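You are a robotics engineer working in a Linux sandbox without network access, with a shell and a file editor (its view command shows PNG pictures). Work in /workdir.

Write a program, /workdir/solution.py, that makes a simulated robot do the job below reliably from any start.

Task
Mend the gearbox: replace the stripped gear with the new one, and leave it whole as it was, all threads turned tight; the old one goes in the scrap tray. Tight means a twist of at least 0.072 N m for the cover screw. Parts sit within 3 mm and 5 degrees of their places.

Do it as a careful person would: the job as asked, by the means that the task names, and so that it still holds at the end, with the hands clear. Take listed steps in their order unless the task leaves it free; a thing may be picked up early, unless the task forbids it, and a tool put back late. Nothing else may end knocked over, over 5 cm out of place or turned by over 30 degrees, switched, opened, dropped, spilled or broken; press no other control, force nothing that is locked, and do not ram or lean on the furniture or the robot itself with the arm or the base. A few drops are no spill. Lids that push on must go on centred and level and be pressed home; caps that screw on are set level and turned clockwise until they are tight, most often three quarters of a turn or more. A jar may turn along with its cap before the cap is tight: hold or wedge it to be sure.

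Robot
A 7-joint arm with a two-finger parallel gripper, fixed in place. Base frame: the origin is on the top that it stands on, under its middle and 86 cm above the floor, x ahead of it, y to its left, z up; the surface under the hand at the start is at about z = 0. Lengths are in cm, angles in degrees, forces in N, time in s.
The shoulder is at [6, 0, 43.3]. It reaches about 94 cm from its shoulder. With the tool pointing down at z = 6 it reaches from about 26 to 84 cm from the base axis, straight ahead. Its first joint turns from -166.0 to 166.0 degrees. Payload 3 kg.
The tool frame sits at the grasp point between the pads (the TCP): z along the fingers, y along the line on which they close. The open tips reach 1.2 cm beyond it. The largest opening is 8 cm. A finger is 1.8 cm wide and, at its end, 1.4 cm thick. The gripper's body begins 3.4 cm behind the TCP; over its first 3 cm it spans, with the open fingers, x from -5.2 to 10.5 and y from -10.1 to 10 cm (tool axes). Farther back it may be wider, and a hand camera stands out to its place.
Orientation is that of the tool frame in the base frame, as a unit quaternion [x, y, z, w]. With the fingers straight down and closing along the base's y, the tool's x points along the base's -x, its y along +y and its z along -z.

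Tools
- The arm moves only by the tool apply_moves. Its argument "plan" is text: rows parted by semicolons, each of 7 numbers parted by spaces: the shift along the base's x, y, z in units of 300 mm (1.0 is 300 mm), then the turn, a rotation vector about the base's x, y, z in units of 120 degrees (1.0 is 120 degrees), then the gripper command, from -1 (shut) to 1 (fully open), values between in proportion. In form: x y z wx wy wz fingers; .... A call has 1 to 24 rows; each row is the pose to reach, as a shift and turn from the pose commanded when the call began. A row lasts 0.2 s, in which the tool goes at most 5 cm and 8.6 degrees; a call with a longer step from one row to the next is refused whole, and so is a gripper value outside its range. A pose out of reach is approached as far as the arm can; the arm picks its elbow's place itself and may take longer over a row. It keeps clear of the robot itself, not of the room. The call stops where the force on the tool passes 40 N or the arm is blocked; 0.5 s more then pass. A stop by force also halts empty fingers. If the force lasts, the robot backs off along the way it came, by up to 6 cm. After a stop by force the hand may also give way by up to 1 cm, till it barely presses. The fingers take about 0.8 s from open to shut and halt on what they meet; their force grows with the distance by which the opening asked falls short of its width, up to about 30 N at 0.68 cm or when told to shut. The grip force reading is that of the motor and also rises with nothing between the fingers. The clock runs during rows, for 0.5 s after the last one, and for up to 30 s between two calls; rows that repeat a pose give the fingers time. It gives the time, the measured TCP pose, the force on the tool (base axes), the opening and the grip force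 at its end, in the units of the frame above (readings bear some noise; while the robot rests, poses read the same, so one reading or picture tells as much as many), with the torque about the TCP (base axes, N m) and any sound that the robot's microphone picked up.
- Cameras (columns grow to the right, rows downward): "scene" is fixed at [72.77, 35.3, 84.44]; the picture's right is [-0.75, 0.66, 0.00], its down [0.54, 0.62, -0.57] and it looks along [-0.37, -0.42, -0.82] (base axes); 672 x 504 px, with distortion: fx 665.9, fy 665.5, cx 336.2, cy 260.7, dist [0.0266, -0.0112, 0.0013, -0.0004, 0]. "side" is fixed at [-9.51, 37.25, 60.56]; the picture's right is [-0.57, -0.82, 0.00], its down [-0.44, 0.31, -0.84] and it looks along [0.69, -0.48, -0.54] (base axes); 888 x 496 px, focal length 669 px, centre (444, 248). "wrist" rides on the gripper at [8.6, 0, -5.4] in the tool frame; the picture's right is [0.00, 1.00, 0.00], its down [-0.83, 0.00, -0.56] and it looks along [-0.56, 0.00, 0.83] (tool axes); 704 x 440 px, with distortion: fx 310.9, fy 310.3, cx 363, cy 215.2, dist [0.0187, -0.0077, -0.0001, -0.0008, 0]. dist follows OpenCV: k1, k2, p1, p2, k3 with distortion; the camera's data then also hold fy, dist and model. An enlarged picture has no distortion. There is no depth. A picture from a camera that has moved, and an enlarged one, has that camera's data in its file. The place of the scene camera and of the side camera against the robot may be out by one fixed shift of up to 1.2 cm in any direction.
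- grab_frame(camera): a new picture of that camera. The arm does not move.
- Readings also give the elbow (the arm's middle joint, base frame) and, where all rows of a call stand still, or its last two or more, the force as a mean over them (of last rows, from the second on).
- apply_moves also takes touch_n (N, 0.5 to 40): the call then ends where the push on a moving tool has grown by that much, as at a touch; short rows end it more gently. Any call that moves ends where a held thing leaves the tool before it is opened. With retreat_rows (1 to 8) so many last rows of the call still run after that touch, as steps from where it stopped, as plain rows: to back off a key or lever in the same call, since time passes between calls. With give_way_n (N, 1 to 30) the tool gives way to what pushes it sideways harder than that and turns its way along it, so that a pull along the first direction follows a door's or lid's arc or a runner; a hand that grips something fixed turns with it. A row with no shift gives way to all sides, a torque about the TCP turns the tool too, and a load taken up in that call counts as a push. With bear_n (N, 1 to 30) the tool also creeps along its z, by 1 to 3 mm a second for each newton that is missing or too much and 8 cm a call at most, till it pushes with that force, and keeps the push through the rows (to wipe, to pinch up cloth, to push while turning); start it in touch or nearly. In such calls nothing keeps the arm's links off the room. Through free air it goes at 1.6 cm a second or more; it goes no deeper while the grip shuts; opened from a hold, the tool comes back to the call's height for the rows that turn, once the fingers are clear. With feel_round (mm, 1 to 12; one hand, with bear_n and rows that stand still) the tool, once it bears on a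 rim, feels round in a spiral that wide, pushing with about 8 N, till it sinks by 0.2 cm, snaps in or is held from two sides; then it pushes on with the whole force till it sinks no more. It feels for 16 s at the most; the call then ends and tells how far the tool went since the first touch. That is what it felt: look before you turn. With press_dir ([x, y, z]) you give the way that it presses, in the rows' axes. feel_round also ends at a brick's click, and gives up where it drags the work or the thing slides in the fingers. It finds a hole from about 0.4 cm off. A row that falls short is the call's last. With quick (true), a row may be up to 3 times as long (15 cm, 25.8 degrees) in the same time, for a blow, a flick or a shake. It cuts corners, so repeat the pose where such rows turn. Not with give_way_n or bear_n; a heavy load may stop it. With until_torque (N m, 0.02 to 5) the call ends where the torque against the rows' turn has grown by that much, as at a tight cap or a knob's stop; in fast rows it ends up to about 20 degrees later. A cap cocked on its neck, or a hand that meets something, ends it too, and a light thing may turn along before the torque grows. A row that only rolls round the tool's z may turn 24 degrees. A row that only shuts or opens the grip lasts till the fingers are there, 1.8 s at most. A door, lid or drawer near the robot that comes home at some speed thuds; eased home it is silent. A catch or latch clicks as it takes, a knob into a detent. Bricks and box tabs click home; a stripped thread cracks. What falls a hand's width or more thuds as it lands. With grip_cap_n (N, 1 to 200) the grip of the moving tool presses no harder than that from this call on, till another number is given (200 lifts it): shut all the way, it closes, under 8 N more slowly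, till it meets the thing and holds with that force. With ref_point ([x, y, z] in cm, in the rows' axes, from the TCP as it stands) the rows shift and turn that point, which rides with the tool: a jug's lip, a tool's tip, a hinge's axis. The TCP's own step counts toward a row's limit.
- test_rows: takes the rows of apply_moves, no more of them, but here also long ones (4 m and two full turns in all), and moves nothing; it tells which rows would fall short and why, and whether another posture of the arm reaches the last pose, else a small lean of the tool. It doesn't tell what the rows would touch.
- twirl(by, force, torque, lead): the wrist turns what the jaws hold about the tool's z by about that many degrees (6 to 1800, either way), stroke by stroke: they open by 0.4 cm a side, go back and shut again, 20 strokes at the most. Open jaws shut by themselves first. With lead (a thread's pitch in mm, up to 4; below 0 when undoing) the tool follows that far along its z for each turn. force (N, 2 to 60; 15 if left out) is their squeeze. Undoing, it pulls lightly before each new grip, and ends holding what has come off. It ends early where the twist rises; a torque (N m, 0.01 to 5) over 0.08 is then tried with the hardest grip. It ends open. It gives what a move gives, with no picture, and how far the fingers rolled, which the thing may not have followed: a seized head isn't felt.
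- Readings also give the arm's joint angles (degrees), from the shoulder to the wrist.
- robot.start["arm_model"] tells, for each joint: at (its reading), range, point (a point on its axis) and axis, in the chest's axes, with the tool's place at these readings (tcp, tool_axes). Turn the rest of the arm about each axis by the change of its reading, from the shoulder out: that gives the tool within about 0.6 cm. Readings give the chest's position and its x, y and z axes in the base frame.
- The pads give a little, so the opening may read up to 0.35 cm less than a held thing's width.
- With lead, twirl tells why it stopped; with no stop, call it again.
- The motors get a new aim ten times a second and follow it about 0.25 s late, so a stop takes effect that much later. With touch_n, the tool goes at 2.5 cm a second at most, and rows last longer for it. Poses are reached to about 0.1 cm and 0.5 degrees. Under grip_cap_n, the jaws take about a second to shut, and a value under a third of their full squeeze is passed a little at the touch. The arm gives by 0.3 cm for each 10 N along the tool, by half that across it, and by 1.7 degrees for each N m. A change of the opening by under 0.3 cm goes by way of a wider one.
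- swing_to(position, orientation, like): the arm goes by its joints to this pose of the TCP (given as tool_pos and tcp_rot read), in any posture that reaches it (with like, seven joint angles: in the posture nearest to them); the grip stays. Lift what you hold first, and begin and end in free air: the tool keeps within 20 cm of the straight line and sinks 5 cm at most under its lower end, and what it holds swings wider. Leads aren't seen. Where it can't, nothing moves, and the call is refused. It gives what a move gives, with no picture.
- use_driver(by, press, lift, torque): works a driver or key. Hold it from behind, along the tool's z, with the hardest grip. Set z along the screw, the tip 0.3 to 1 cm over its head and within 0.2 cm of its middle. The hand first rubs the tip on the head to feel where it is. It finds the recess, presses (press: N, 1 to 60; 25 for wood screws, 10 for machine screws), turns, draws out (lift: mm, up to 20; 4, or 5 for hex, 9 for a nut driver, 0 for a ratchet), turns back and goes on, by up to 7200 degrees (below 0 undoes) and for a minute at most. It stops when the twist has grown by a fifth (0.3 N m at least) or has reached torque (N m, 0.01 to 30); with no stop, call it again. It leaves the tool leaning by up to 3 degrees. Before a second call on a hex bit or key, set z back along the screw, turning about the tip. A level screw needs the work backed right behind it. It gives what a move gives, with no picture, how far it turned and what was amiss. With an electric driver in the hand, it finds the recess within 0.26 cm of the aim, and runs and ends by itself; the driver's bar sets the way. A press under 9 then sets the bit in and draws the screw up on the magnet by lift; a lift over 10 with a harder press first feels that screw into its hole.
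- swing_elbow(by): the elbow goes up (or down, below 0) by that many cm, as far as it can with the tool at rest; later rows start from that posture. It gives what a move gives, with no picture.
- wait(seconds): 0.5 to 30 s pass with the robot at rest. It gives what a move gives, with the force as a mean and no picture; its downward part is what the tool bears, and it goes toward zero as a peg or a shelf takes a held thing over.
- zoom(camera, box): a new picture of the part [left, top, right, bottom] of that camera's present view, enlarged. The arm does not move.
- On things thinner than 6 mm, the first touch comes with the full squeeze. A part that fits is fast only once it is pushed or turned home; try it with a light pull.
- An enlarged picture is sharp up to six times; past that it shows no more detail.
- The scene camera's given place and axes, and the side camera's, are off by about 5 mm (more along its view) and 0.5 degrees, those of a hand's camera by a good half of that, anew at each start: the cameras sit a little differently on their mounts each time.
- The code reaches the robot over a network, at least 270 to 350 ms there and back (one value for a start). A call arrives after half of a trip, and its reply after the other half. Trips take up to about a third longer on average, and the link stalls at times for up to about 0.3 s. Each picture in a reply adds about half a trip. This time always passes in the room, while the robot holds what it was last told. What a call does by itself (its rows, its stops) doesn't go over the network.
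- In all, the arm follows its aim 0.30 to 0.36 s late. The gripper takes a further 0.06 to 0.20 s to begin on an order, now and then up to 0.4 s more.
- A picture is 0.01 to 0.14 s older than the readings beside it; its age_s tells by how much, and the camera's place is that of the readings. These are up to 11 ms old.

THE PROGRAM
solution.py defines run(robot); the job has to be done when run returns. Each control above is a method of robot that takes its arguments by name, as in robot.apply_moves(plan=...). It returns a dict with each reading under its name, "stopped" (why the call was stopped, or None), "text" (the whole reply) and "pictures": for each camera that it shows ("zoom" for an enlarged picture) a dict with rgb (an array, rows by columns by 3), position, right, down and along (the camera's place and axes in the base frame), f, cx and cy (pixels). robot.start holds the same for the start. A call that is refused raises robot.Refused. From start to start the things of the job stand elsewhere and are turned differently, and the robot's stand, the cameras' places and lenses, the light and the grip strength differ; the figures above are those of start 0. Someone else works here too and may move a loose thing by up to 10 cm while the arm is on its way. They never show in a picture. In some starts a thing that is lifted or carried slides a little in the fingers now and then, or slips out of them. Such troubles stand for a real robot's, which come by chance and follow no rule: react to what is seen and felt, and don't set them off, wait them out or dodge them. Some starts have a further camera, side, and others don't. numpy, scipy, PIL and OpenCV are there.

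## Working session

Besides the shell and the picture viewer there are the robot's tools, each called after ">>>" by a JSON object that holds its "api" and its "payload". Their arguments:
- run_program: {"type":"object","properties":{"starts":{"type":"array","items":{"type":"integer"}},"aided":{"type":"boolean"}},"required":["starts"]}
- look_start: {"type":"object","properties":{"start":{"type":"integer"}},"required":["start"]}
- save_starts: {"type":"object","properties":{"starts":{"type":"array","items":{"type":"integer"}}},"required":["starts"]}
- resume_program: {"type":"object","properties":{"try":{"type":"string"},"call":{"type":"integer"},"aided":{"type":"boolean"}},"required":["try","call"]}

Start 0 reads:
clock: 0.0
tool_pos: [44.05, -20.32, 34.83]
tcp_rot: [0.0, 1.0, 0.0, 0.0]
force: [0.6, -0.8, 0.8]
ft_torque: [0.01, 0.0, -0.04]
gripper_width: 7.98
finger_force: 0.0
joint angles: [14.7, -17.9, -42.9, 146.2, -16.2, 48.2, -15.9]
elbow: [3.62, -6.19, 75.18]
chest position: [0.0, -0.0, 43.31]
chest axes: [[1.0, 0.0, 0.0], [0.0, 1.0, 0.0], [0.0, 0.0, 1.0]]
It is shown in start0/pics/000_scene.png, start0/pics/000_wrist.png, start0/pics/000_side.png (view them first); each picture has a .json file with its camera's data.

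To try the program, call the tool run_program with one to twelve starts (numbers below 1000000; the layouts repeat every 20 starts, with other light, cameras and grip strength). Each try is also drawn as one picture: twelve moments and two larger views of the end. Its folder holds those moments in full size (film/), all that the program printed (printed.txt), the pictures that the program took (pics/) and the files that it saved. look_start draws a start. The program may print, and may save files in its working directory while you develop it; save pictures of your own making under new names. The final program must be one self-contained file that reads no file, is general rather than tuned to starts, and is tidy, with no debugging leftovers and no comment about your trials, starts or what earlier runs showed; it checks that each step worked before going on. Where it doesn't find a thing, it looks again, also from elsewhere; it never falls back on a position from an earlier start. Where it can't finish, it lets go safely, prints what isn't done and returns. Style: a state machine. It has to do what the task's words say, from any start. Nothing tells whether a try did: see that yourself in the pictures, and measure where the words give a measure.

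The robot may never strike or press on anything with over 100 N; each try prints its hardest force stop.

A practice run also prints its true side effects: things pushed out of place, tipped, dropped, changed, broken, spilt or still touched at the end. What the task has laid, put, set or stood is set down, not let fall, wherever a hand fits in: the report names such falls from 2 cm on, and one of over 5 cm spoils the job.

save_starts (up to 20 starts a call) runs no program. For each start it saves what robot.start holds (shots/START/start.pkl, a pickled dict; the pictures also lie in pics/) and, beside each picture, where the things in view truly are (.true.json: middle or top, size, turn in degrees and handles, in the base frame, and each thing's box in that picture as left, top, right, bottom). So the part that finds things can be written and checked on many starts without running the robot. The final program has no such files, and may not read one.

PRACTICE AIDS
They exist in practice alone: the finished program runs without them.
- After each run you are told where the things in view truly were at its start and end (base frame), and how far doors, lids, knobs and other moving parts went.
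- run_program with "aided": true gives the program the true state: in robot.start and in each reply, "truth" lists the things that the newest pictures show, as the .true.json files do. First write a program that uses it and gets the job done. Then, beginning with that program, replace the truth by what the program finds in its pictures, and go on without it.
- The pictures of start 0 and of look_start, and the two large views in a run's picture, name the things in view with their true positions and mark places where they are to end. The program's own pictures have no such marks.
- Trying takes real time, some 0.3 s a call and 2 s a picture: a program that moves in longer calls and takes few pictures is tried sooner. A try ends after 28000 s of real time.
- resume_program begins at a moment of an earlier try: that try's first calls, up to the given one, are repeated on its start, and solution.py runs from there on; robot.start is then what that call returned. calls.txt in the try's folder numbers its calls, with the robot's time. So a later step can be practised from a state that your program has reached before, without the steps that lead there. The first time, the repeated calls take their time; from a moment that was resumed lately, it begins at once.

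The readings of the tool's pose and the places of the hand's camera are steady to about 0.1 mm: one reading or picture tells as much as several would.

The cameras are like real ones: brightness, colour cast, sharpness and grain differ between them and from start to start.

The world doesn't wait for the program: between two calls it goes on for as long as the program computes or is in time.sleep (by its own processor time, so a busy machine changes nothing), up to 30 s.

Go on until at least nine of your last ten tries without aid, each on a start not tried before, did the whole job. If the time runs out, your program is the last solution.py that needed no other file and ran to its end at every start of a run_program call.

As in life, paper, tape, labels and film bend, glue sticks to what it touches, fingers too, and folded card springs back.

```bash
cd /workdir; ls -laR . | head -50; cat start0/pics/*.json; nproc; free -g; python3 -c "import cv2, scipy, numpy; print(cv2.__version__, scipy.__version__, numpy.__version__)"
```

```text
.:
total 16
drwxr-xr-x  4 agent agent 4096 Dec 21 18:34 .
drwxr-xr-x 22 root  root  4096 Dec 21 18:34 ..
drwxr-xr-x  2 agent agent 4096 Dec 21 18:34 pics
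drwxr-xr-x  3 agent agent 4096 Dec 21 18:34 start0

./pics:
total 8
drwxr-xr-x 2 agent agent 4096 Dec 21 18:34 .
drwxr-xr-x 4 agent agent 4096 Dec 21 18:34 ..

./start0:
total 12
drwxr-xr-x 3 agent agent 4096 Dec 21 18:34 .
drwxr-xr-x 4 agent agent 4096 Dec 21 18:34 ..
drwxr-xr-x 2 agent agent 4096 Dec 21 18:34 pics

./start0/pics:
total 1324
drwxr-xr-x 2 agent agent   4096 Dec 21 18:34 .
drwxr-xr-x 3 agent agent   4096 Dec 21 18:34 ..
-rw-r--r-- 1 agent agent    272 Jan  1  1970 000_scene.json
-rw-r--r-- 1 agent agent 449050 Jan  1  1970 000_scene.png
-rw-r--r-- 1 agent agent    194 Jan  1  1970 000_side.json
-rw-r--r-- 1 agent agent 521388 Jan  1  1970 000_side.png
-rw-r--r-- 1 agent agent    272 Jan  1  1970 000_wrist.json
-rw-r--r-- 1 agent agent 359729 Jan  1  1970 000_wrist.png
{"position": [72.77, 35.3, 84.44], "right": [-0.7511, 0.6602, 0.0], "down": [0.5443, 0.6193, -0.5659], "along": [-0.3736, -0.425, -0.8245], "f": 665.9, "cx": 336.2, "cy": 260.7, "fy": 665.5, "dist": [0.0266, -0.0112, 0.0013, -0.0004, 0], "model": "radial", "age_s": 0.043}{"position": [-9.51, 37.25, 60.56], "right": [-0.5721, -0.8202, 0.0], "down": [-0.44, 0.3069, -0.8439], "along": [0.6922, -0.4828, -0.5365], "f": 669.3, "cx": 444.0, "cy": 248.0, "age_s": 0.026}{"position": [35.44, -20.29, 40.33], "right": [-0.0005, 1.0, 0.0015], "down": [0.827, -0.0004, 0.5621], "along": [0.5621, 0.0015, -0.827], "f": 310.9, "cx": 363.0, "cy": 215.2, "fy": 310.3, "dist": [0.0187, -0.0077, -0.0001, -0.0008, 0], "model": "radial", "age_s": 0.021}2
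               total        used        free      shared  buff/cache   available
Mem:               3           0           3           0           0           3
Swap:              0           0           0
4.12.0 1.16.1 2.3.5
```

View /workdir/start0/pics/000_scene.png

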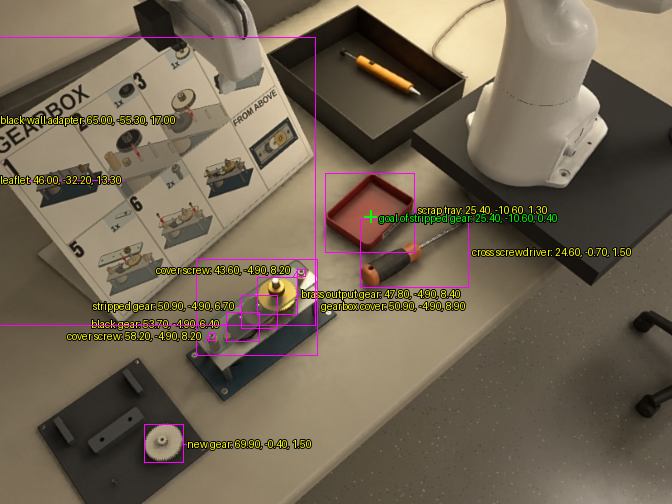

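View /workdir/start0/pics/000_wrist.png

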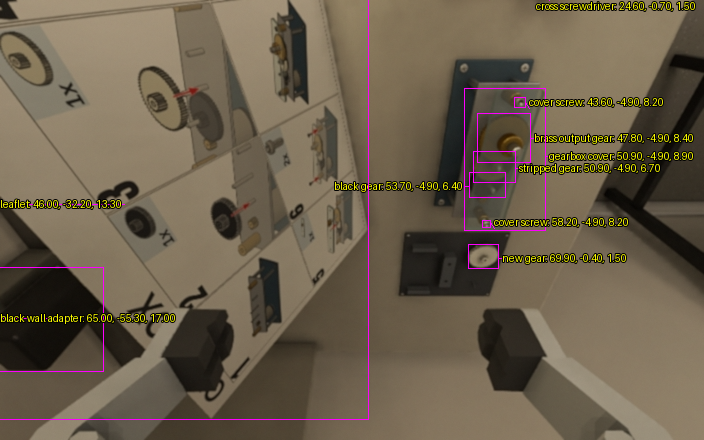

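View /workdir/start0/pics/000_side.png

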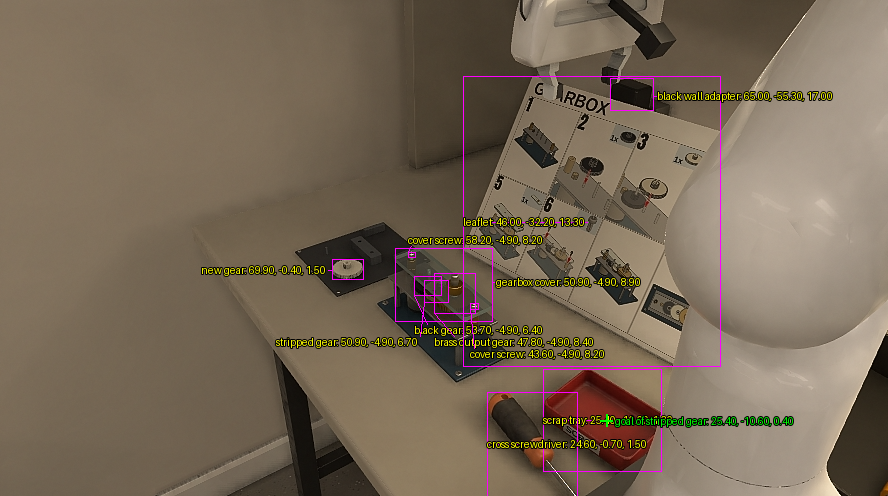

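>>> {"api": "save_starts", "payload": {"starts": [0,1,2,3,4,5,6,7,8,9,10,11,12,13,14,15,16,17,18,19]}}

```text
shots/0: start.pkl, pics/000_scene.true.json, pics/000_wrist.true.json, pics/000_side.true.json
shots/1: start.pkl, pics/000_scene.true.json, pics/000_wrist.true.json, pics/000_side.true.json
shots/2: start.pkl, pics/000_scene.true.json, pics/000_wrist.true.json, pics/000_side.true.json
shots/3: start.pkl, pics/000_scene.true.json, pics/000_wrist.true.json, pics/000_side.true.json
shots/4: start.pkl, pics/000_scene.true.json, pics/000_wrist.true.json, pics/000_side.true.json
shots/5: start.pkl, pics/000_scene.true.json, pics/000_wrist.true.json, pics/000_side.true.json
shots/6: start.pkl, pics/000_scene.true.json, pics/000_wrist.true.json, pics/000_side.true.json
shots/7: start.pkl, pics/000_scene.true.json, pics/000_wrist.true.json, pics/000_side.true.json
shots/8: start.pkl, pics/000_scene.true.json, pics/000_wrist.true.json, pics/000_side.true.json
shots/9: start.pkl, pics/000_scene.true.json, pics/000_wrist.true.json, pics/000_side.true.json
shots/10: start.pkl, pics/000_scene.true.json, pics/000_wrist.true.json, pics/000_side.true.json
shots/11: start.pkl, pics/000_scene.true.json, pics/000_wrist.true.json, pics/000_side.true.json
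shots/12: start.pkl, pics/000_scene.true.json, pics/000_wrist.true.json, pics/000_side.true.json
shots/13: start.pkl, pics/000_scene.true.json, pics/000_wrist.true.json, pics/000_side.true.json
shots/14: start.pkl, pics/000_scene.true.json, pics/000_wrist.true.json, pics/000_side.true.json
shots/15: start.pkl, pics/000_scene.true.json, pics/000_wrist.true.json, pics/000_side.true.json
shots/16: start.pkl, pics/000_scene.true.json, pics/000_wrist.true.json, pics/000_side.true.json
shots/17: start.pkl, pics/000_scene.true.json, pics/000_wrist.true.json, pics/000_side.true.json
shots/18: start.pkl, pics/000_scene.true.json, pics/000_wrist.true.json, pics/000_side.true.json
shots/19: start.pkl, pics/000_scene.true.json, pics/000_wrist.true.json, pics/000_side.true.json
```

```bash
cd /workdir; ls -R shots/0; cat shots/0/pics/000_scene.true.json; echo; python3 -c "
import pickle
d=pickle.load(open('shots/0/start.pkl','rb'))
for k,v in d.items():
    if k=='pictures':
        for c,p in v.items(): print(c,{a:(b if a!='rgb' else b.shape) for a,b in p.items()})
    else: print(k,repr(v))
"
```

```text
shots/0:
pics
start.pkl

shots/0/pics:
000_scene.json
000_scene.png
000_scene.true.json
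000_side.json
000_side.png
000_side.true.json
000_wrist.json
000_wrist.png
000_wrist.true.json
{"time_s": 0.0, "things": [{"name": "black gear", "centre": [53.7, -4.9, 6.4], "size": [3.9, 3.9, 1.5], "yaw": 180.0, "tilt": 0, "foot_top_z": [5.6, 7.1], "box": [226, 312, 259, 341]}, {"name": "new gear", "centre": [69.9, -0.4, 1.5], "size": [4.4, 4.4, 2.2], "yaw": 180.0, "tilt": 0, "foot_top_z": [0.4, 2.6], "box": [144, 424, 183, 462]}, {"name": "brass output gear", "centre": [47.8, -4.9, 8.4], "size": [5.0, 5.0, 5.6], "yaw": 180.0, "tilt": 0, "foot_top_z": [5.6, 11.2], "box": [257, 277, 297, 314]}, {"name": "gearbox cover", "centre": [50.9, -4.9, 8.9], "size": [16.8, 4.6, 1.8], "yaw": 180.0, "tilt": 0, "foot_top_z": [8.0, 9.8], "box": [196, 259, 317, 355]}, {"name": "cover screw", "centre": [58.2, -4.9, 8.2], "size": [0.9, 0.9, 1.6], "yaw": -180.0, "tilt": 0, "foot_top_z": [7.4, 9.0], "box": [208, 333, 215, 340]}, {"name": "cover screw", "centre": [43.6, -4.9, 8.2], "size": [0.9, 0.9, 1.6], "yaw": -180.0, "tilt": 0, "foot_top_z": [7.4, 9.0], "box": [297, 269, 305, 276]}, {"name": "stripped gear", "centre": [50.9, -4.9, 6.7], "size": [4.4, 4.4, 2.2], "yaw": 180.0, "tilt": 0, "foot_top_z": [5.6, 7.8], "box": [241, 295, 277, 328]}, {"name": "scrap tray", "top": [25.4, -10.6, 0.4], "size": [10.8, 7.8], "yaw": -172.0}, {"name": "leaflet", "centre": [46.0, -32.2, 13.3], "size": [42.0, 19.3, 26.5], "yaw": -171.0, "tilt": 0, "foot_top_z": [0.0, 26.5], "box": [-13, 37, 315, 325]}, {"name": "scrap tray", "centre": [25.4, -10.6, 1.3], "size": [12.0, 9.0, 2.5], "yaw": -172.0, "tilt": 0, "foot_top_z": [0.0, 2.5], "box": [325, 173, 414, 252]}, {"name": "cross screwdriver", "centre": [24.6, -0.7, 1.5], "size": [20.4, 3.4, 3.1], "yaw": 175.0, "tilt": 0, "foot_top_z": [0.0, 3.1], "handles":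 [[30.2, -1.3, 1.5]], "box": [360, 219, 468, 287]}, {"name": "black wall adapter", "centre": [65.0, -55.3, 17.0], "size": [6.0, 10.0, 4.5], "yaw": 180.0, "tilt": 90, "foot_top_z": [12.0, 22.0], "box": [-13, 104, -3, 131]}]}
stopped None
text 'clock: 0.0\ntool_pos: [44.05, -20.32, 34.83]\ntcp_rot: [0.0, 1.0, 0.0, 0.0]\nforce: [0.6, -0.8, 0.8]\nft_torque: [0.01, 0.0, -0.04]\ngripper_width: 7.98\nfinger_force: 0.0\njoint angles: [14.7, -17.9, -42.9, 146.2, -16.2, 48.2, -15.9]\nelbow: [3.62, -6.19, 75.18]\nchest position: [0.0, -0.0, 43.31]\nchest axes: [[1.0, 0.0, 0.0], [0.0, 1.0, 0.0], [0.0, 0.0, 1.0]]'
clock 0.0
tool_pos [44.05, -20.32, 34.83]
tcp_rot [0.0, 1.0, 0.0, 0.0]
force [0.6, -0.8, 0.8]
ft_torque [0.01, 0.0, -0.04]
gripper_width 7.98
finger_force 0.0
joint angles [14.7, -17.9, -42.9, 146.2, -16.2, 48.2, -15.9]
elbow [3.62, -6.19, 75.18]
chest position [0.0, -0.0, 43.31]
chest axes [[1.0, 0.0, 0.0], [0.0, 1.0, 0.0], [0.0, 0.0, 1.0]]
scene {'position': array([72.77, 35.3 , 84.44]), 'right': array([-0.7511,  0.6602,  0.    ]), 'down': array([ 0.5443,  0.6193, -0.5659]), 'along': array([-0.3736, -0.425 , -0.8245]), 'f': 665.9, 'cx': 336.2, 'cy': 260.7, 'fy': 665.5, 'dist': array([ 0.0266, -0.0112,  0.0013, -0.0004,  0.    ]), 'model': 'radial', 'age_s': 0.043, 'rgb': (504, 672, 3)}
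wrist {'position': array([ 35.44, -20.29,  40.33]), 'right': array([-5.0e-04,  1.0e+00,  1.5e-03]), 'down': array([ 8.270e-01, -4.000e-04,  5.621e-01]), 'along': array([ 0.5621,  0.0015, -0.827 ]), 'f': 310.9, 'cx': 363.0, 'cy': 215.2, 'fy': 310.3, 'dist': array([ 0.0187, -0.0077, -0.0001, -0.0008,  0.    ]), 'model': 'radial', 'age_s': 0.021, 'rgb': (440, 704, 3)}
side {'position': array([-9.51, 37.25, 60.56]), 'right': array([-0.5721, -0.8202,  0.    ]), 'down': array([-0.44  ,  0.3069, -0.8439]), 'along': array([ 0.6922, -0.4828, -0.5365]), 'f': 669.3, 'cx': 444.0, 'cy': 248.0, 'age_s': 0.026, 'rgb': (496, 888, 3)}
arm_model {'at': [14.66, -17.86, -42.93, 146.22, -16.24, 48.25, -15.87], 'range': [[-164.0, 164.0], [-99.0, 99.0], [-164.0, 164.0], [6.0, 174.0], [-164.0, 164.0], [-33.0, 179.0], [-209.0, 119.0]], 'point': [[6.0, 0.0, 0.0], [6.0, 0.0, 0.0], [-3.38, -2.45, 30.08], [3.61, -6.43, 31.93], [35.6, -17.92, 12.25], [35.6, -17.92, 12.25], [44.06, -20.32, 1.55]], 'axis': [[0.0, 0.0, 1.0], [-0.2531, 0.9674, 0.0], [-0.2967, -0.0776, 0.9518], [0.4418, 0.8725, 0.2089], [0.7173, -0.2037, -0.6663], [0.2734, 0.9619, 0.0003], [-0.0004, 0.0004, -1.0]], 'slides': [False, False, False, False, False, False, False], 'tcp': [44.06, -20.32, -8.45], 'tool_axes': [[-1.0, 0.0, 0.0004], [0.0, 1.0, 0.0004], [-0.0004, 0.0004, -1.0]]}
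```

```bash
cd /workdir; mkdir -p view; python3 -c "
import cv2,numpy as np
for g in range(0,20,6):
    ims=[cv2.imread(f'shots/{i}/pics/000_scene.png') for i in range(g,min(g+6,20))]
    for i,im in enumerate(ims): cv2.putText(im,str(g+i),(5,25),0,1,(0,255,0),2)
    ims=[cv2.resize(im,(672,504)) for im in ims]
    while len(ims)<6: ims.append(ims[0]*0)
    cv2.imwrite(f'view/sc{g}.png',np.vstack([np.hstack(ims[:3]),np.hstack(ims[3:])]))
"
```

```text
(no output)
```

View /workdir/view/sc0.png

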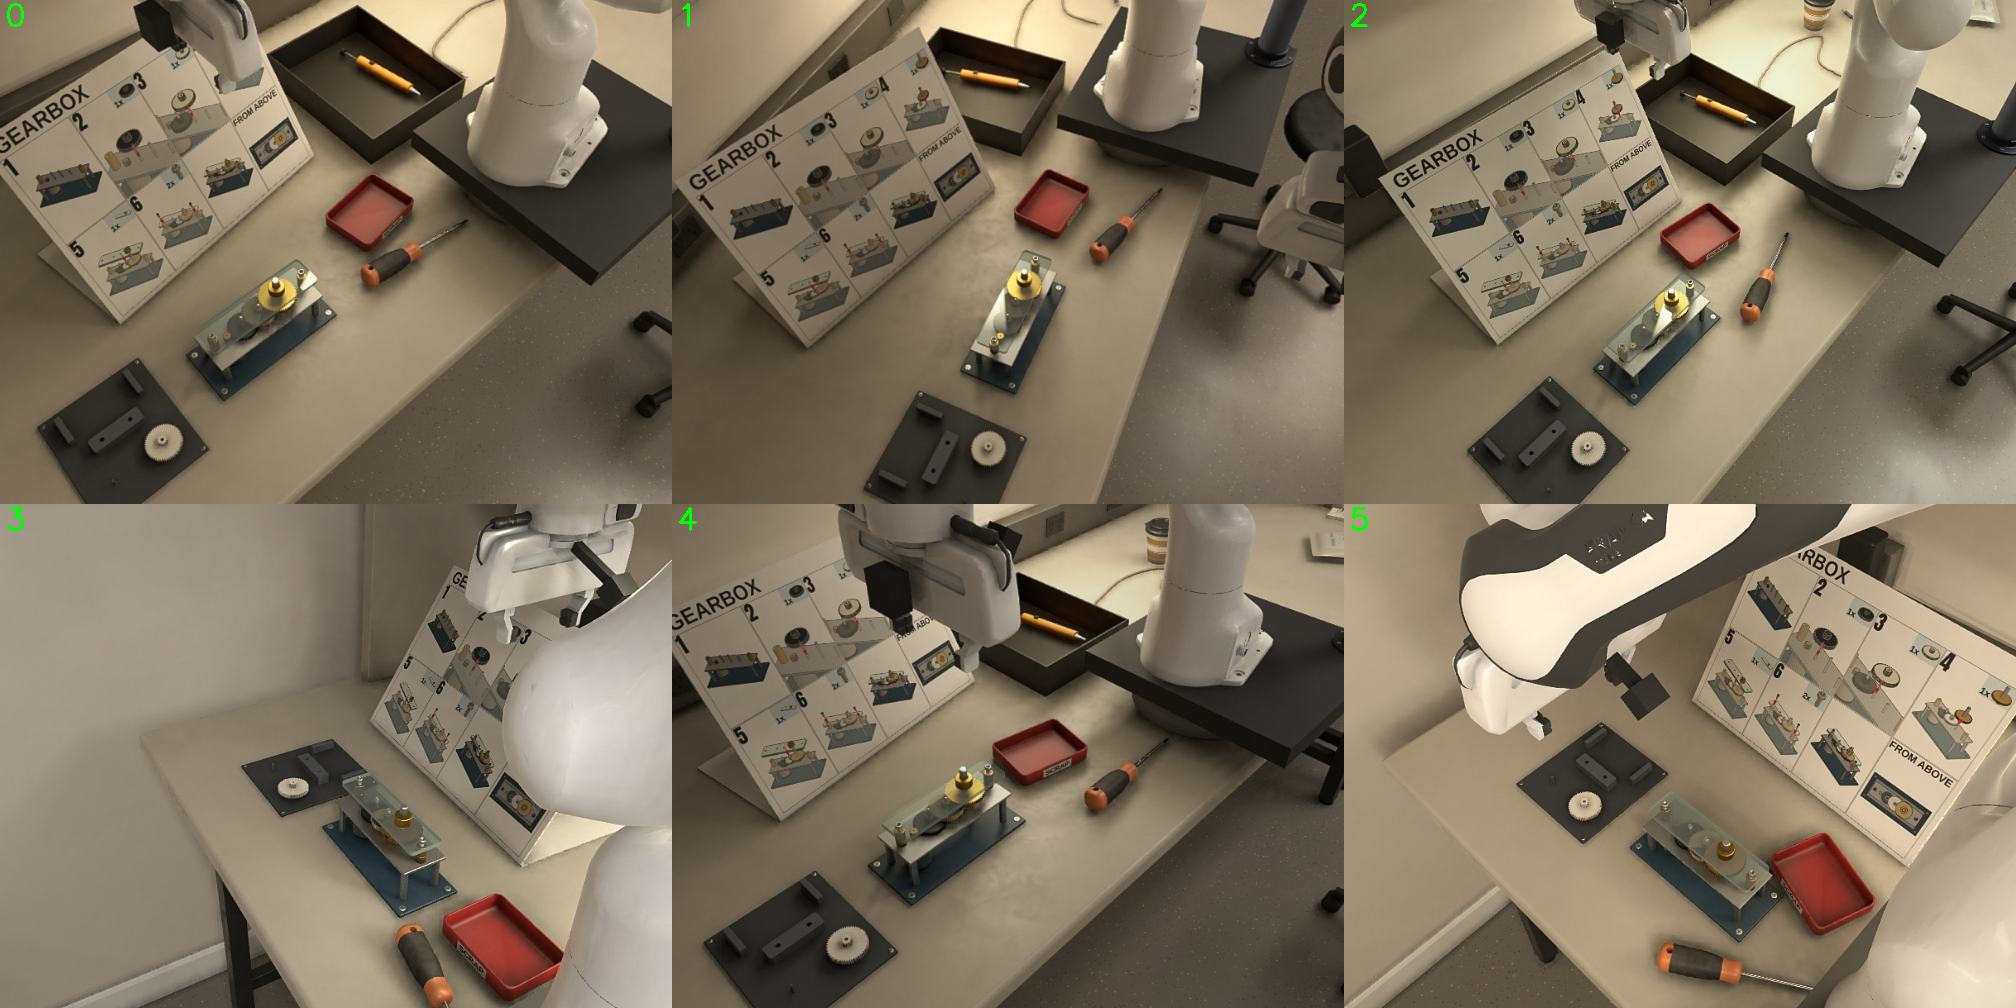

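View /workdir/view/sc6.png

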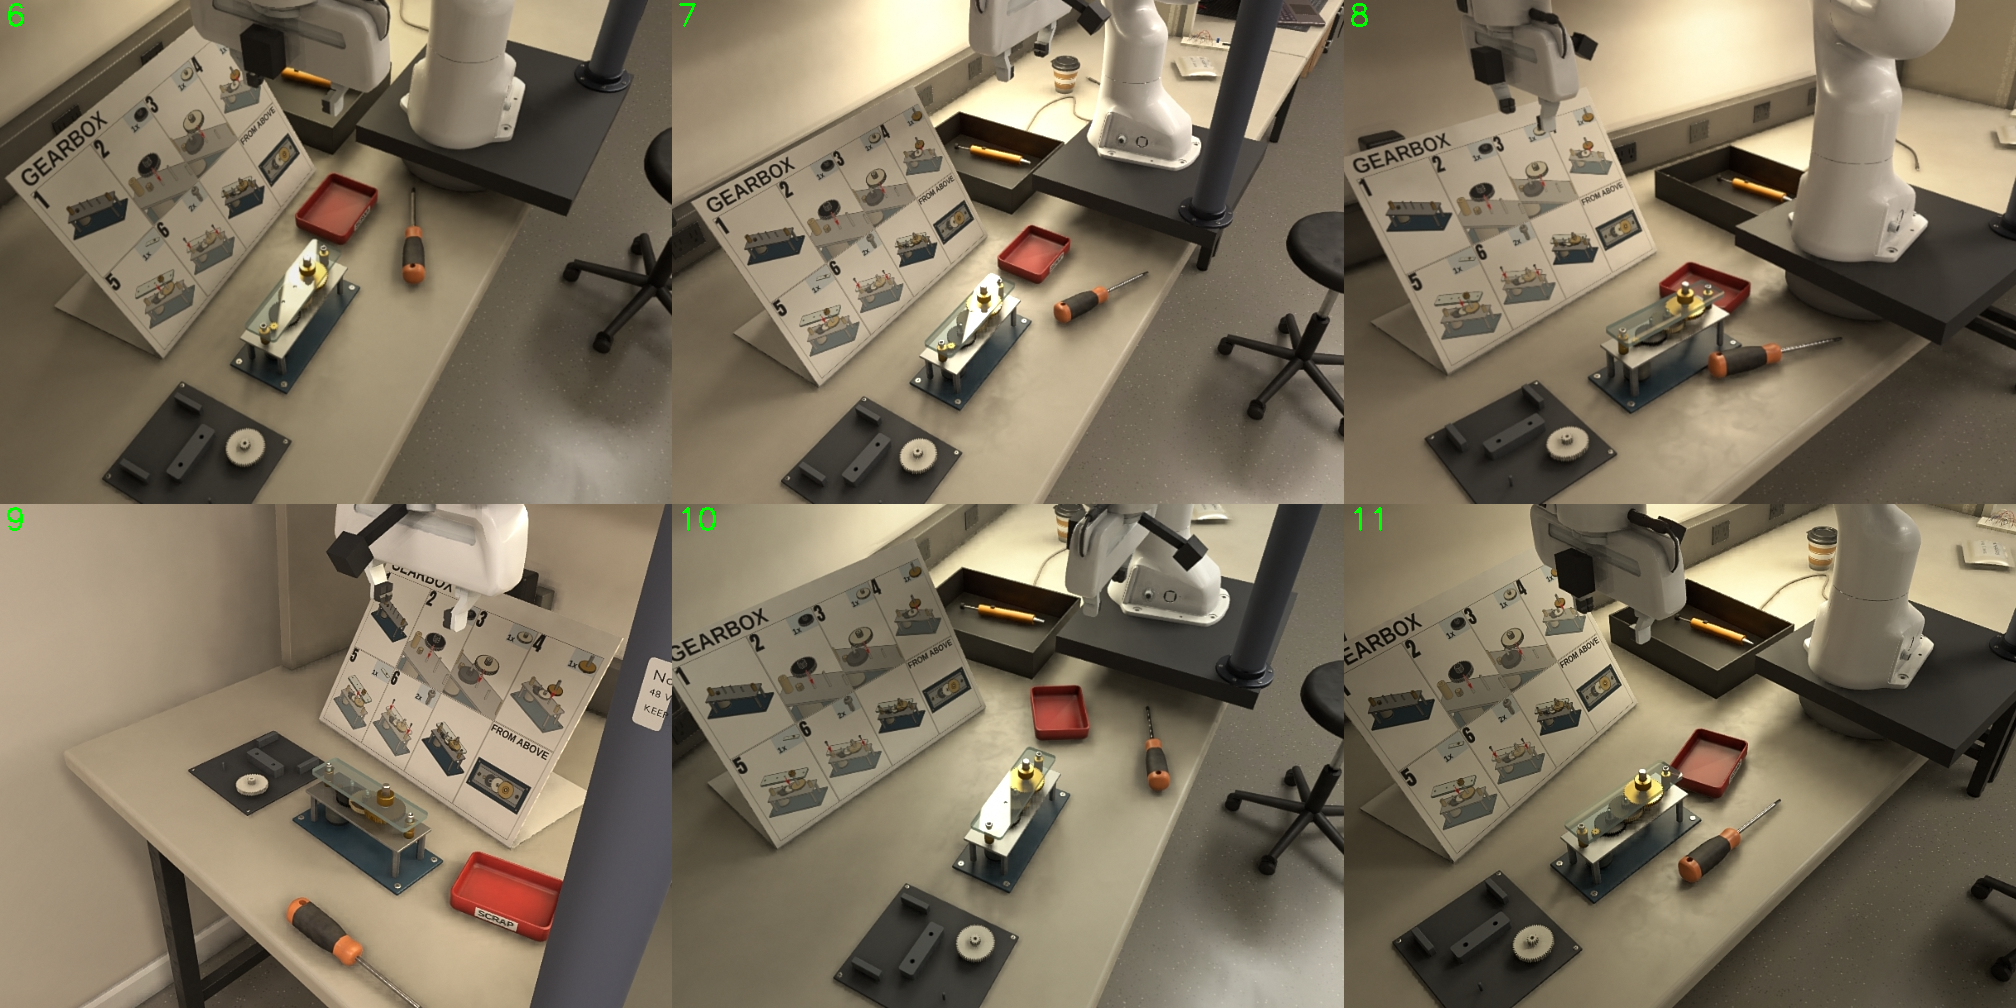

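View /workdir/view/sc12.png

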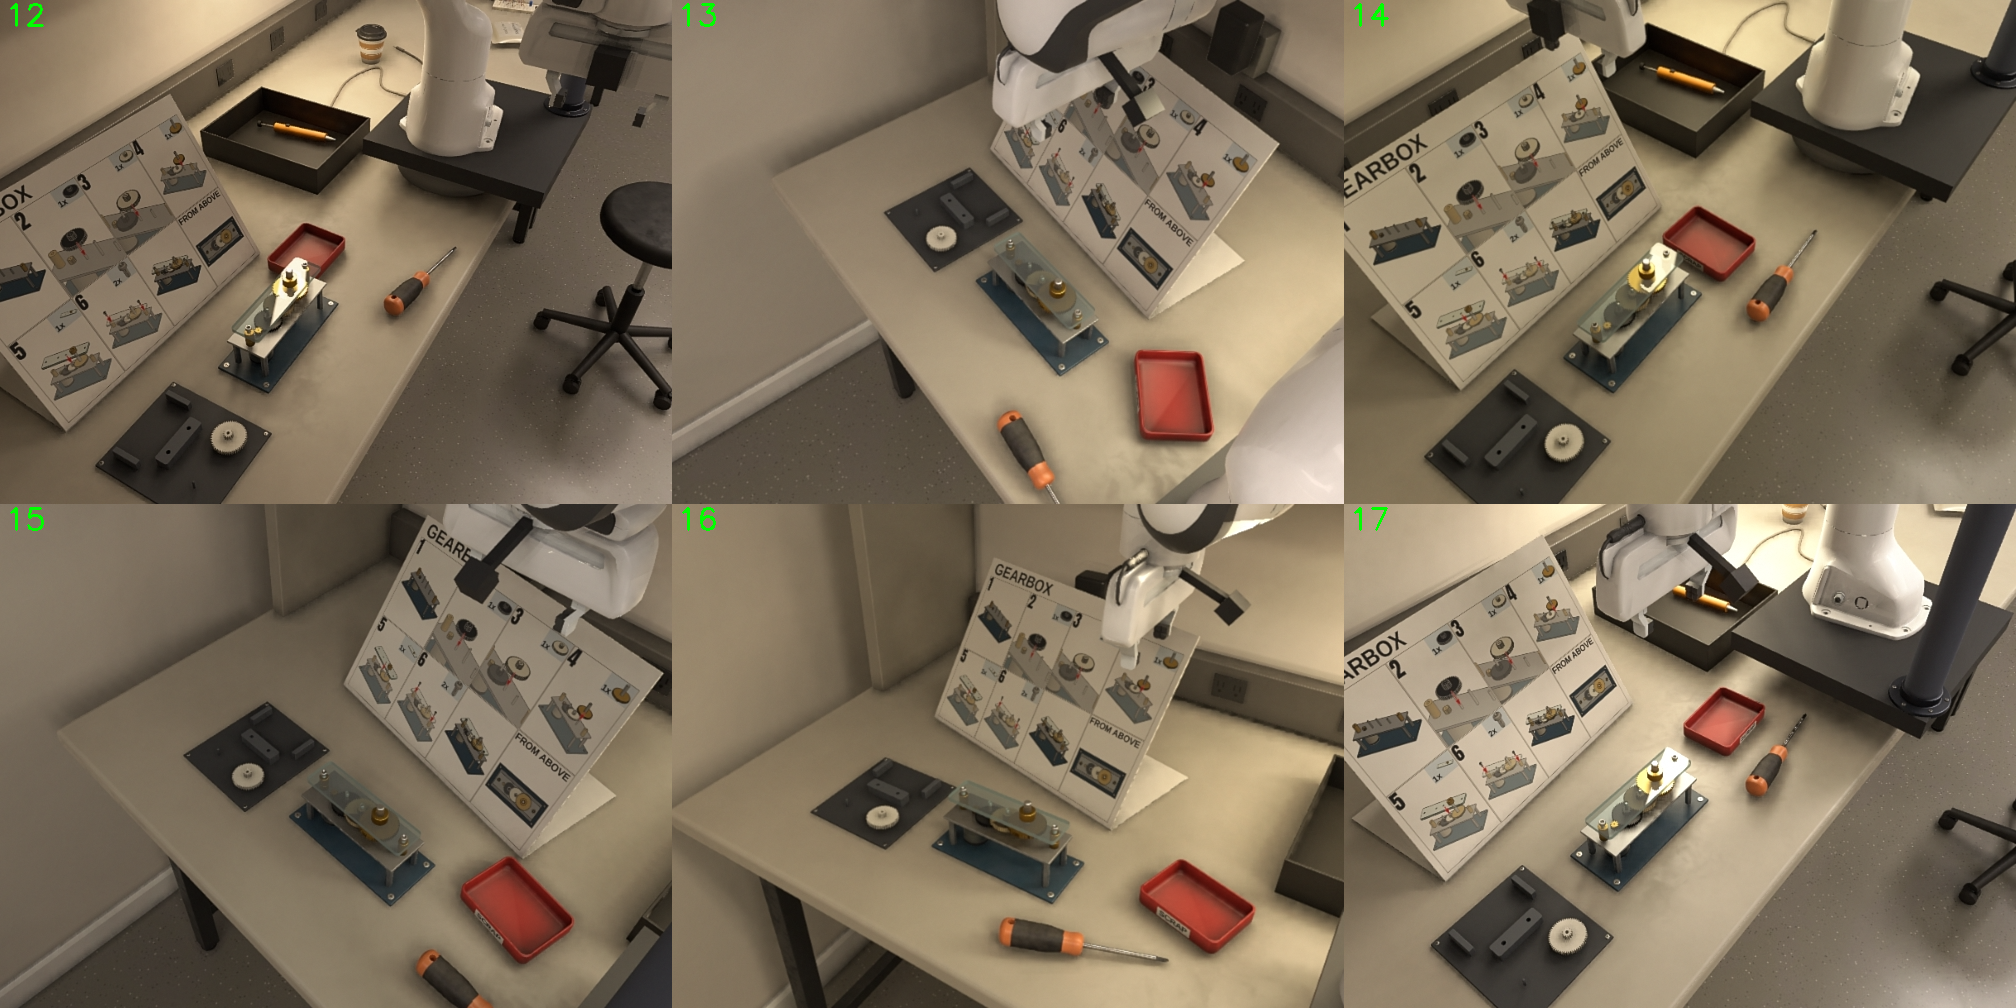

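```bash
cd /workdir; python3 -c "
import json,pickle
for i in range(20):
    d=pickle.load(open(f'shots/{i}/start.pkl','rb'))
    print('---',i,d['tool_pos'],d['tcp_rot'],list(d['pictures']),d['chest position'], d['pictures']['scene']['position'])
    seen={}
    for c in ['scene','wrist','side']:
      try: t=json.load(open(f'shots/{i}/pics/000_{c}.true.json'))
      except: continue
      for x in t['things']:
        if 'centre' in x: seen[(x['name'],tuple(x['centre']))]=x
    print('; '.join(f\"{k[0]} {list(k[1])} {x['yaw']:.0f}\" for k,x in sorted(seen.items())))
"
```

```text
--- 0 [44.05, -20.32, 34.83] [0.0, 1.0, 0.0, 0.0] ['scene', 'wrist', 'side'] [0.0, -0.0, 43.31] [72.77 35.3  84.44]
black gear [53.7, -4.9, 6.4] 180; black wall adapter [65.0, -55.3, 17.0] 180; brass output gear [47.8, -4.9, 8.4] 180; cover screw [43.6, -4.9, 8.2] -180; cover screw [58.2, -4.9, 8.2] -180; cross screwdriver [24.6, -0.7, 1.5] 175; gearbox cover [50.9, -4.9, 8.9] 180; leaflet [46.0, -32.2, 13.3] -171; new gear [69.9, -0.4, 1.5] 180; scrap tray [25.4, -10.6, 1.3] -172; stripped gear [50.9, -4.9, 6.7] 180
--- 1 [46.95, 30.48, 29.48] [0.0, 1.0, 0.0, 0.0] ['scene', 'wrist', 'side'] [-0.0, 0.01, 43.3] [93.14 13.79 85.06]
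black gear [53.7, -4.9, 6.4] 180; brass output gear [47.8, -4.9, 8.4] 180; cover screw [43.6, -4.9, 8.2] 180; cover screw [58.2, -4.9, 8.2] 180; cross screwdriver [24.8, 4.7, 1.5] 164; gearbox cover [50.9, -4.9, 8.9] 180; new gear [69.9, -0.4, 1.5] 180; stripped gear [50.9, -4.9, 6.7] 180
--- 2 [29.06, -29.01, 29.48] [0.0, 1.0, 0.0, 0.0] ['scene', 'wrist', 'side'] [0.01, 0.01, 43.3] [82.47 27.72 82.21]
black gear [53.7, -4.9, 6.4] 180; black tool tray [6.6, -32.5, 3.0] 180; brass output gear [47.8, -4.9, 8.4] 180; cover screw [43.6, -4.9, 8.2] 180; cover screw [58.2, -4.9, 8.2] 180; cross screwdriver [29.2, 0.2, 1.5] -163; gearbox cover [50.9, -4.9, 8.9] 180; leaflet [46.7, -32.3, 13.3] 178; new gear [69.9, -0.4, 1.5] 180; orange desoldering pump [1.6, -33.5, 1.5] -172; scrap tray [30.8, -13.6, 1.3] 171; stripped gear [50.9, -4.9, 6.7] 180
--- 3 [40.7, -20.36, 32.8] [0.0, 1.0, 0.0, 0.0] ['scene', 'wrist', 'side'] [0.0, 0.0, 43.31] [-11.02  35.9   63.43]
black gear [48.7, -4.9, 6.4] 180; black wall adapter [60.0, -55.3, 17.0] 180; brass output gear [42.8, -4.9, 8.4] 180; cover screw [38.6, -4.9, 8.2] 180; cover screw [53.2, -4.9, 8.2] 180; cross screwdriver [22.9, 2.7, 1.5] 170; gearbox cover [45.9, -4.9, 8.9] 180; leaflet [56.2, -30.4, 13.3] 177; new gear [64.9, -0.4, 1.5] 180; scrap tray [26.0, -7.8, 1.3] -180; stripped gear [45.9, -4.9, 6.7] 180
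--- 4 [54.02, -0.5, 34.16] [0.0, 1.0, 0.0, 0.0] ['scene', 'wrist', 'side'] [-0.01, 0.01, 43.31] [88.01 43.85 67.38]
black gear [53.7, -4.9, 6.4] 180; brass output gear [47.8, -4.9, 8.4] 180; cover screw [43.6, -4.9, 8.2] 180; cover screw [58.2, -4.9, 8.2] 180; cross screwdriver [23.2, 3.7, 1.5] -176; gearbox cover [50.9, -4.9, 8.9] 180; leaflet [45.2, -36.6, 13.3] -172; new gear [69.9, -0.4, 1.5] 180; scrap tray [29.9, -8.4, 1.3] 168; stripped gear [50.9, -4.9, 6.7] 180
--- 5 [44.05, 4.92, 35.62] [0.0, 1.0, 0.0, 0.0] ['scene', 'wrist', 'side'] [0.0, -0.0, 43.32] [ 6.95 30.37 82.28]
black gear [38.7, -4.9, 6.4] 180; brass output gear [32.8, -4.9, 8.4] 180; cover screw [28.6, -4.9, 8.2] 180; cover screw [43.2, -4.9, 8.2] 180; cross screwdriver [23.1, 2.6, 1.5] -147; gearbox cover [35.9, -4.9, 8.9] 180; new gear [54.9, -0.4, 1.5] 180; scrap tray [23.4, -13.8, 1.3] 160; stripped gear [35.9, -4.9, 6.7] 180
--- 6 [42.58, -5.54, 36.95] [0.0, 1.0, 0.0, 0.0] ['scene', 'wrist', 'side'] [-0.0, 0.0, 43.28] [89.97 27.75 77.53]
black gear [48.7, -4.9, 6.4] 180; brass output gear [42.8, -4.9, 8.4] 180; cover screw [38.6, -4.9, 8.2] 180; cover screw [53.2, -4.9, 8.2] 180; cross screwdriver [22.8, 1.6, 1.5] -154; gearbox cover [45.9, -4.9, 8.9] 180; leaflet [38.9, -27.8, 13.3] -178; new gear [64.9, -0.4, 1.5] 180; scrap tray [24.5, -10.9, 1.3] 180; stripped gear [45.9, -4.9, 6.7] 180
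--- 7 [6.97, 38.67, 39.24] [0.0, 1.0, 0.0, 0.0] ['scene', 'wrist', 'side'] [0.0, 0.0, 43.3] [-31.16 104.22  69.6 ]
black gear [4.9, 58.7, 6.4] -90; brass output gear [4.9, 52.8, 8.4] -90; cover screw [4.9, 48.6, 8.2] -90; cover screw [4.9, 63.2, 8.2] -90; cross screwdriver [-6.9, 34.7, 1.5] -113; gearbox cover [4.9, 55.9, 8.9] -90; leaflet [28.7, 51.9, 13.3] -92; new gear [0.4, 74.9, 1.5] -90; scrap tray [8.0, 32.1, 1.3] -90; stripped gear [4.9, 55.9, 6.7] -90
--- 8 [41.74, -24.73, 31.18] [0.0, 1.0, 0.0, 0.0] ['scene', 'wrist', 'side'] [-0.01, -0.01, 43.32] [80.95 46.53 56.78]
black gear [38.7, -4.9, 6.4] 180; black wall adapter [50.0, -55.3, 17.0] 180; brass output gear [32.8, -4.9, 8.4] 180; cover screw [28.6, -4.9, 8.2] 180; cover screw [43.2, -4.9, 8.2] 180; cross screwdriver [24.3, 4.6, 1.5] 160; gearbox cover [35.9, -4.9, 8.9] 180; leaflet [39.7, -34.7, 13.3] -171; new gear [54.9, -0.4, 1.5] 180; scrap tray [21.0, -13.0, 1.3] 103; stripped gear [35.9, -4.9, 6.7] 180
--- 9 [2.88, 48.52, 36.61] [0.0, 1.0, 0.0, 0.0] ['scene', 'wrist', 'side'] [-0.0, 0.0, 43.28] [-46.98   6.95  62.76]
black gear [4.9, 58.7, 6.4] -90; brass output gear [4.9, 52.8, 8.4] -90; cover screw [4.9, 48.6, 8.2] -90; cover screw [4.9, 63.2, 8.2] -90; cross screwdriver [-10.4, 42.1, 1.5] -87; gearbox cover [4.9, 55.9, 8.9] -90; leaflet [29.0, 61.6, 13.3] -95; new gear [0.4, 74.9, 1.5] -90; scrap tray [9.5, 36.4, 1.3] -72; stripped gear [4.9, 55.9, 6.7] -90
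--- 10 [1.35, 38.27, 30.75] [0.0, 1.0, 0.0, 0.0] ['scene', 'wrist', 'side'] [-0.01, -0.0, 43.31] [-20.65 106.1   69.27]
black gear [4.9, 58.7, 6.4] -90; brass output gear [4.9, 52.8, 8.4] -90; cover screw [4.9, 48.6, 8.2] -90; cover screw [4.9, 63.2, 8.2] -90; cross screwdriver [-7.0, 30.0, 1.5] -66; gearbox cover [4.9, 55.9, 8.9] -90; leaflet [36.4, 52.0, 13.3] -104; new gear [0.4, 74.9, 1.5] -90; scrap tray [9.7, 30.3, 1.3] -59; stripped gear [4.9, 55.9, 6.7] -90
--- 11 [47.67, -8.89, 31.84] [0.0, 1.0, 0.0, 0.0] ['scene', 'wrist', 'side'] [-0.01, -0.0, 43.3] [88.49 41.19 67.63]
black gear [53.7, -4.9, 6.4] 180; brass output gear [47.8, -4.9, 8.4] 180; cover screw [43.6, -4.9, 8.2] -180; cover screw [58.2, -4.9, 8.2] -180; cross screwdriver [40.5, 5.2, 1.5] -180; gearbox cover [50.9, -4.9, 8.9] 180; leaflet [50.9, -32.3, 13.3] -168; new gear [69.9, -0.4, 1.5] 180; scrap tray [32.1, -7.4, 1.3] -161; stripped gear [50.9, -4.9, 6.7] 180
--- 12 [34.96, 27.69, 38.03] [0.0, 1.0, 0.0, 0.0] ['scene', 'wrist', 'side'] [0.01, 0.01, 43.3] [106.85  33.98  74.24]
black gear [58.7, -4.9, 6.4] 180; brass output gear [52.8, -4.9, 8.4] 180; cover screw [48.6, -4.9, 8.2] 180; cover screw [63.2, -4.9, 8.2] 180; cross screwdriver [34.2, 9.2, 1.5] 171; gearbox cover [55.9, -4.9, 8.9] 180; new gear [74.9, -0.4, 1.5] 180; stripped gear [55.9, -4.9, 6.7] 180
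--- 13 [47.57, -9.6, 33.96] [0.001, 1.0, 0.0, 0.0] ['scene', 'wrist', 'side'] [-0.03, -0.0, 43.29] [ 4.54 30.87 84.44]
black gear [48.7, -4.9, 6.4] 180; brass output gear [42.8, -4.9, 8.4] 180; cover screw [38.6, -4.9, 8.2] 180; cover screw [53.2, -4.9, 8.2] 180; cross screwdriver [25.3, 10.4, 1.5] 173; gearbox cover [45.9, -4.9, 8.9] 180; leaflet [55.9, -27.1, 13.3] 177; new gear [64.9, -0.4, 1.5] 180; scrap tray [24.8, -10.1, 1.3] 141; stripped gear [45.9, -4.9, 6.7] 180
--- 14 [42.8, -22.85, 29.95] [0.0, 1.0, 0.0, 0.0] ['scene', 'wrist', 'side'] [0.01, 0.01, 43.29] [92.27 30.23 76.92]
black gear [58.7, -4.9, 6.4] 180; black tool tray [11.6, -32.5, 3.0] 180; black wall adapter [70.0, -55.3, 17.0] 180; brass output gear [52.8, -4.9, 8.4] 180; cover screw [48.6, -4.9, 8.2] 180; cover screw [63.2, -4.9, 8.2] 180; cross screwdriver [35.5, 7.4, 1.5] -176; gearbox cover [55.9, -4.9, 8.9] 180; leaflet [56.3, -25.8, 13.3] 179; new gear [74.9, -0.4, 1.5] 180; scrap tray [38.2, -4.9, 1.3] 87; stripped gear [55.9, -4.9, 6.7] 180
--- 15 [17.3, 46.98, 39.38] [0.0, 1.0, 0.0, 0.0] ['scene', 'wrist', 'side'] [-0.0, -0.01, 43.29] [-34.44  19.26  80.86]
black gear [4.9, 58.7, 6.4] -90; brass output gear [4.9, 52.8, 8.4] -90; cover screw [4.9, 48.6, 8.2] -90; cover screw [4.9, 63.2, 8.2] -90; gearbox cover [4.9, 55.9, 8.9] -90; leaflet [31.3, 57.8, 13.3] -99; new gear [0.4, 74.9, 1.5] -90; scrap tray [11.3, 34.5, 1.3] -100; stripped gear [4.9, 55.9, 6.7] -90
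--- 16 [44.72, -18.77, 30.37] [0.0, 1.0, 0.0, 0.0] ['scene', 'wrist', 'side'] [-0.02, 0.0, 43.29] [17.13 55.33 68.2 ]
black gear [58.7, -4.9, 6.4] 180; brass output gear [52.8, -4.9, 8.4] 180; cover screw [48.6, -4.9, 8.2] 180; cover screw [63.2, -4.9, 8.2] 180; cross screwdriver [39.2, 3.9, 1.5] -157; gearbox cover [55.9, -4.9, 8.9] 180; leaflet [64.0, -31.9, 13.3] 166; new gear [74.9, -0.4, 1.5] 180; scrap tray [30.3, -9.5, 1.3] 164; stripped gear [55.9, -4.9, 6.7] 180
--- 17 [7.2, 46.56, 31.56] [0.0, 1.0, 0.001, -0.001] ['scene', 'wrist', 'side'] [-0.0, -0.01, 43.28] [-32.83  95.42  75.24]
black gear [4.9, 58.7, 6.4] -90; brass output gear [4.9, 52.8, 8.4] -90; cover screw [4.9, 48.6, 8.2] -90; cover screw [4.9, 63.2, 8.2] -90; cross screwdriver [-2.6, 31.4, 1.5] -81; gearbox cover [4.9, 55.9, 8.9] -90; leaflet [30.7, 59.2, 13.3] -85; new gear [0.4, 74.9, 1.5] -90; scrap tray [8.1, 31.8, 1.3] -86; stripped gear [4.9, 55.9, 6.7] -90
--- 18 [-8.51, 41.61, 37.75] [0.0, 1.0, 0.0, 0.0] ['scene', 'wrist', 'side'] [-0.0, -0.0, 43.3] [-47.67  94.11  60.84]
black gear [4.9, 58.7, 6.4] -90; brass output gear [4.9, 52.8, 8.4] -90; cover screw [4.9, 48.6, 8.2] -90; cover screw [4.9, 63.2, 8.2] -90; cross screwdriver [-1.1, 29.5, 1.5] -99; gearbox cover [4.9, 55.9, 8.9] -90; new gear [0.4, 74.9, 1.5] -90; scrap tray [10.4, 36.7, 1.3] -76; stripped gear [4.9, 55.9, 6.7] -90
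--- 19 [43.0, 22.44, 35.94] [0.001, 1.0, 0.0, 0.0] ['scene', 'wrist', 'side'] [0.0, -0.01, 43.3] [84.93 52.31 56.82]
black gear [48.7, -4.9, 6.4] 180; brass output gear [42.8, -4.9, 8.4] 180; cover screw [38.6, -4.9, 8.2] 180; cover screw [53.2, -4.9, 8.2] 180; cross screwdriver [36.5, 2.4, 1.5] 180; gearbox cover [45.9, -4.9, 8.9] 180; new gear [64.9, -0.4, 1.5] 180; stripped gear [45.9, -4.9, 6.7] 180
```

```bash
cd /workdir; cat > solution.py <<'E'
import numpy as np, cv2
from scipy.spatial.transform import Rotation as Rot
def save(r,name):
    for c,p in r['pictures'].items():
        cv2.imwrite(f'{name}_{c}.png',p['rgb'][:,:,::-1])
def run(robot):
    print(robot.start.keys())
    r=robot.zoom(camera='scene',box=[0,30,170,200]); print(r['text']); print({k:v for k,v in r['pictures']['zoom'].items() if k!='rgb'}, r['pictures']['zoom']['rgb'].shape)
    for b in ([90,30,260,200],[150,30,320,200],[60,150,230,320],[180,250,345,405],[30,350,220,504],[350,200,480,300]):
        r=robot.zoom(camera='scene',box=b)
    for b in ([370,220,520,390],[290,210,410,305]):
        r=robot.zoom(camera='side',box=b)
    r=robot.apply_moves(plan='0 0.1 0 0 0 0 1; 0 0.2 0 0 0 0 1;0 0.3 0 0 0 0 1;0 0.4 0 0 0 0 1;0 0.5 0 0 0 0 1')
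    print(r.keys(), list(r['pictures'])); print(r['text'])
    r=robot.test_rows(plan='0 0 -0.3 0 0 0 1; 3 0 0 0 0 0 1'); print(r)
    r=robot.grab_frame(camera='wrist'); print(r.keys(), r['text'])
E
```

```text
(no output)
```

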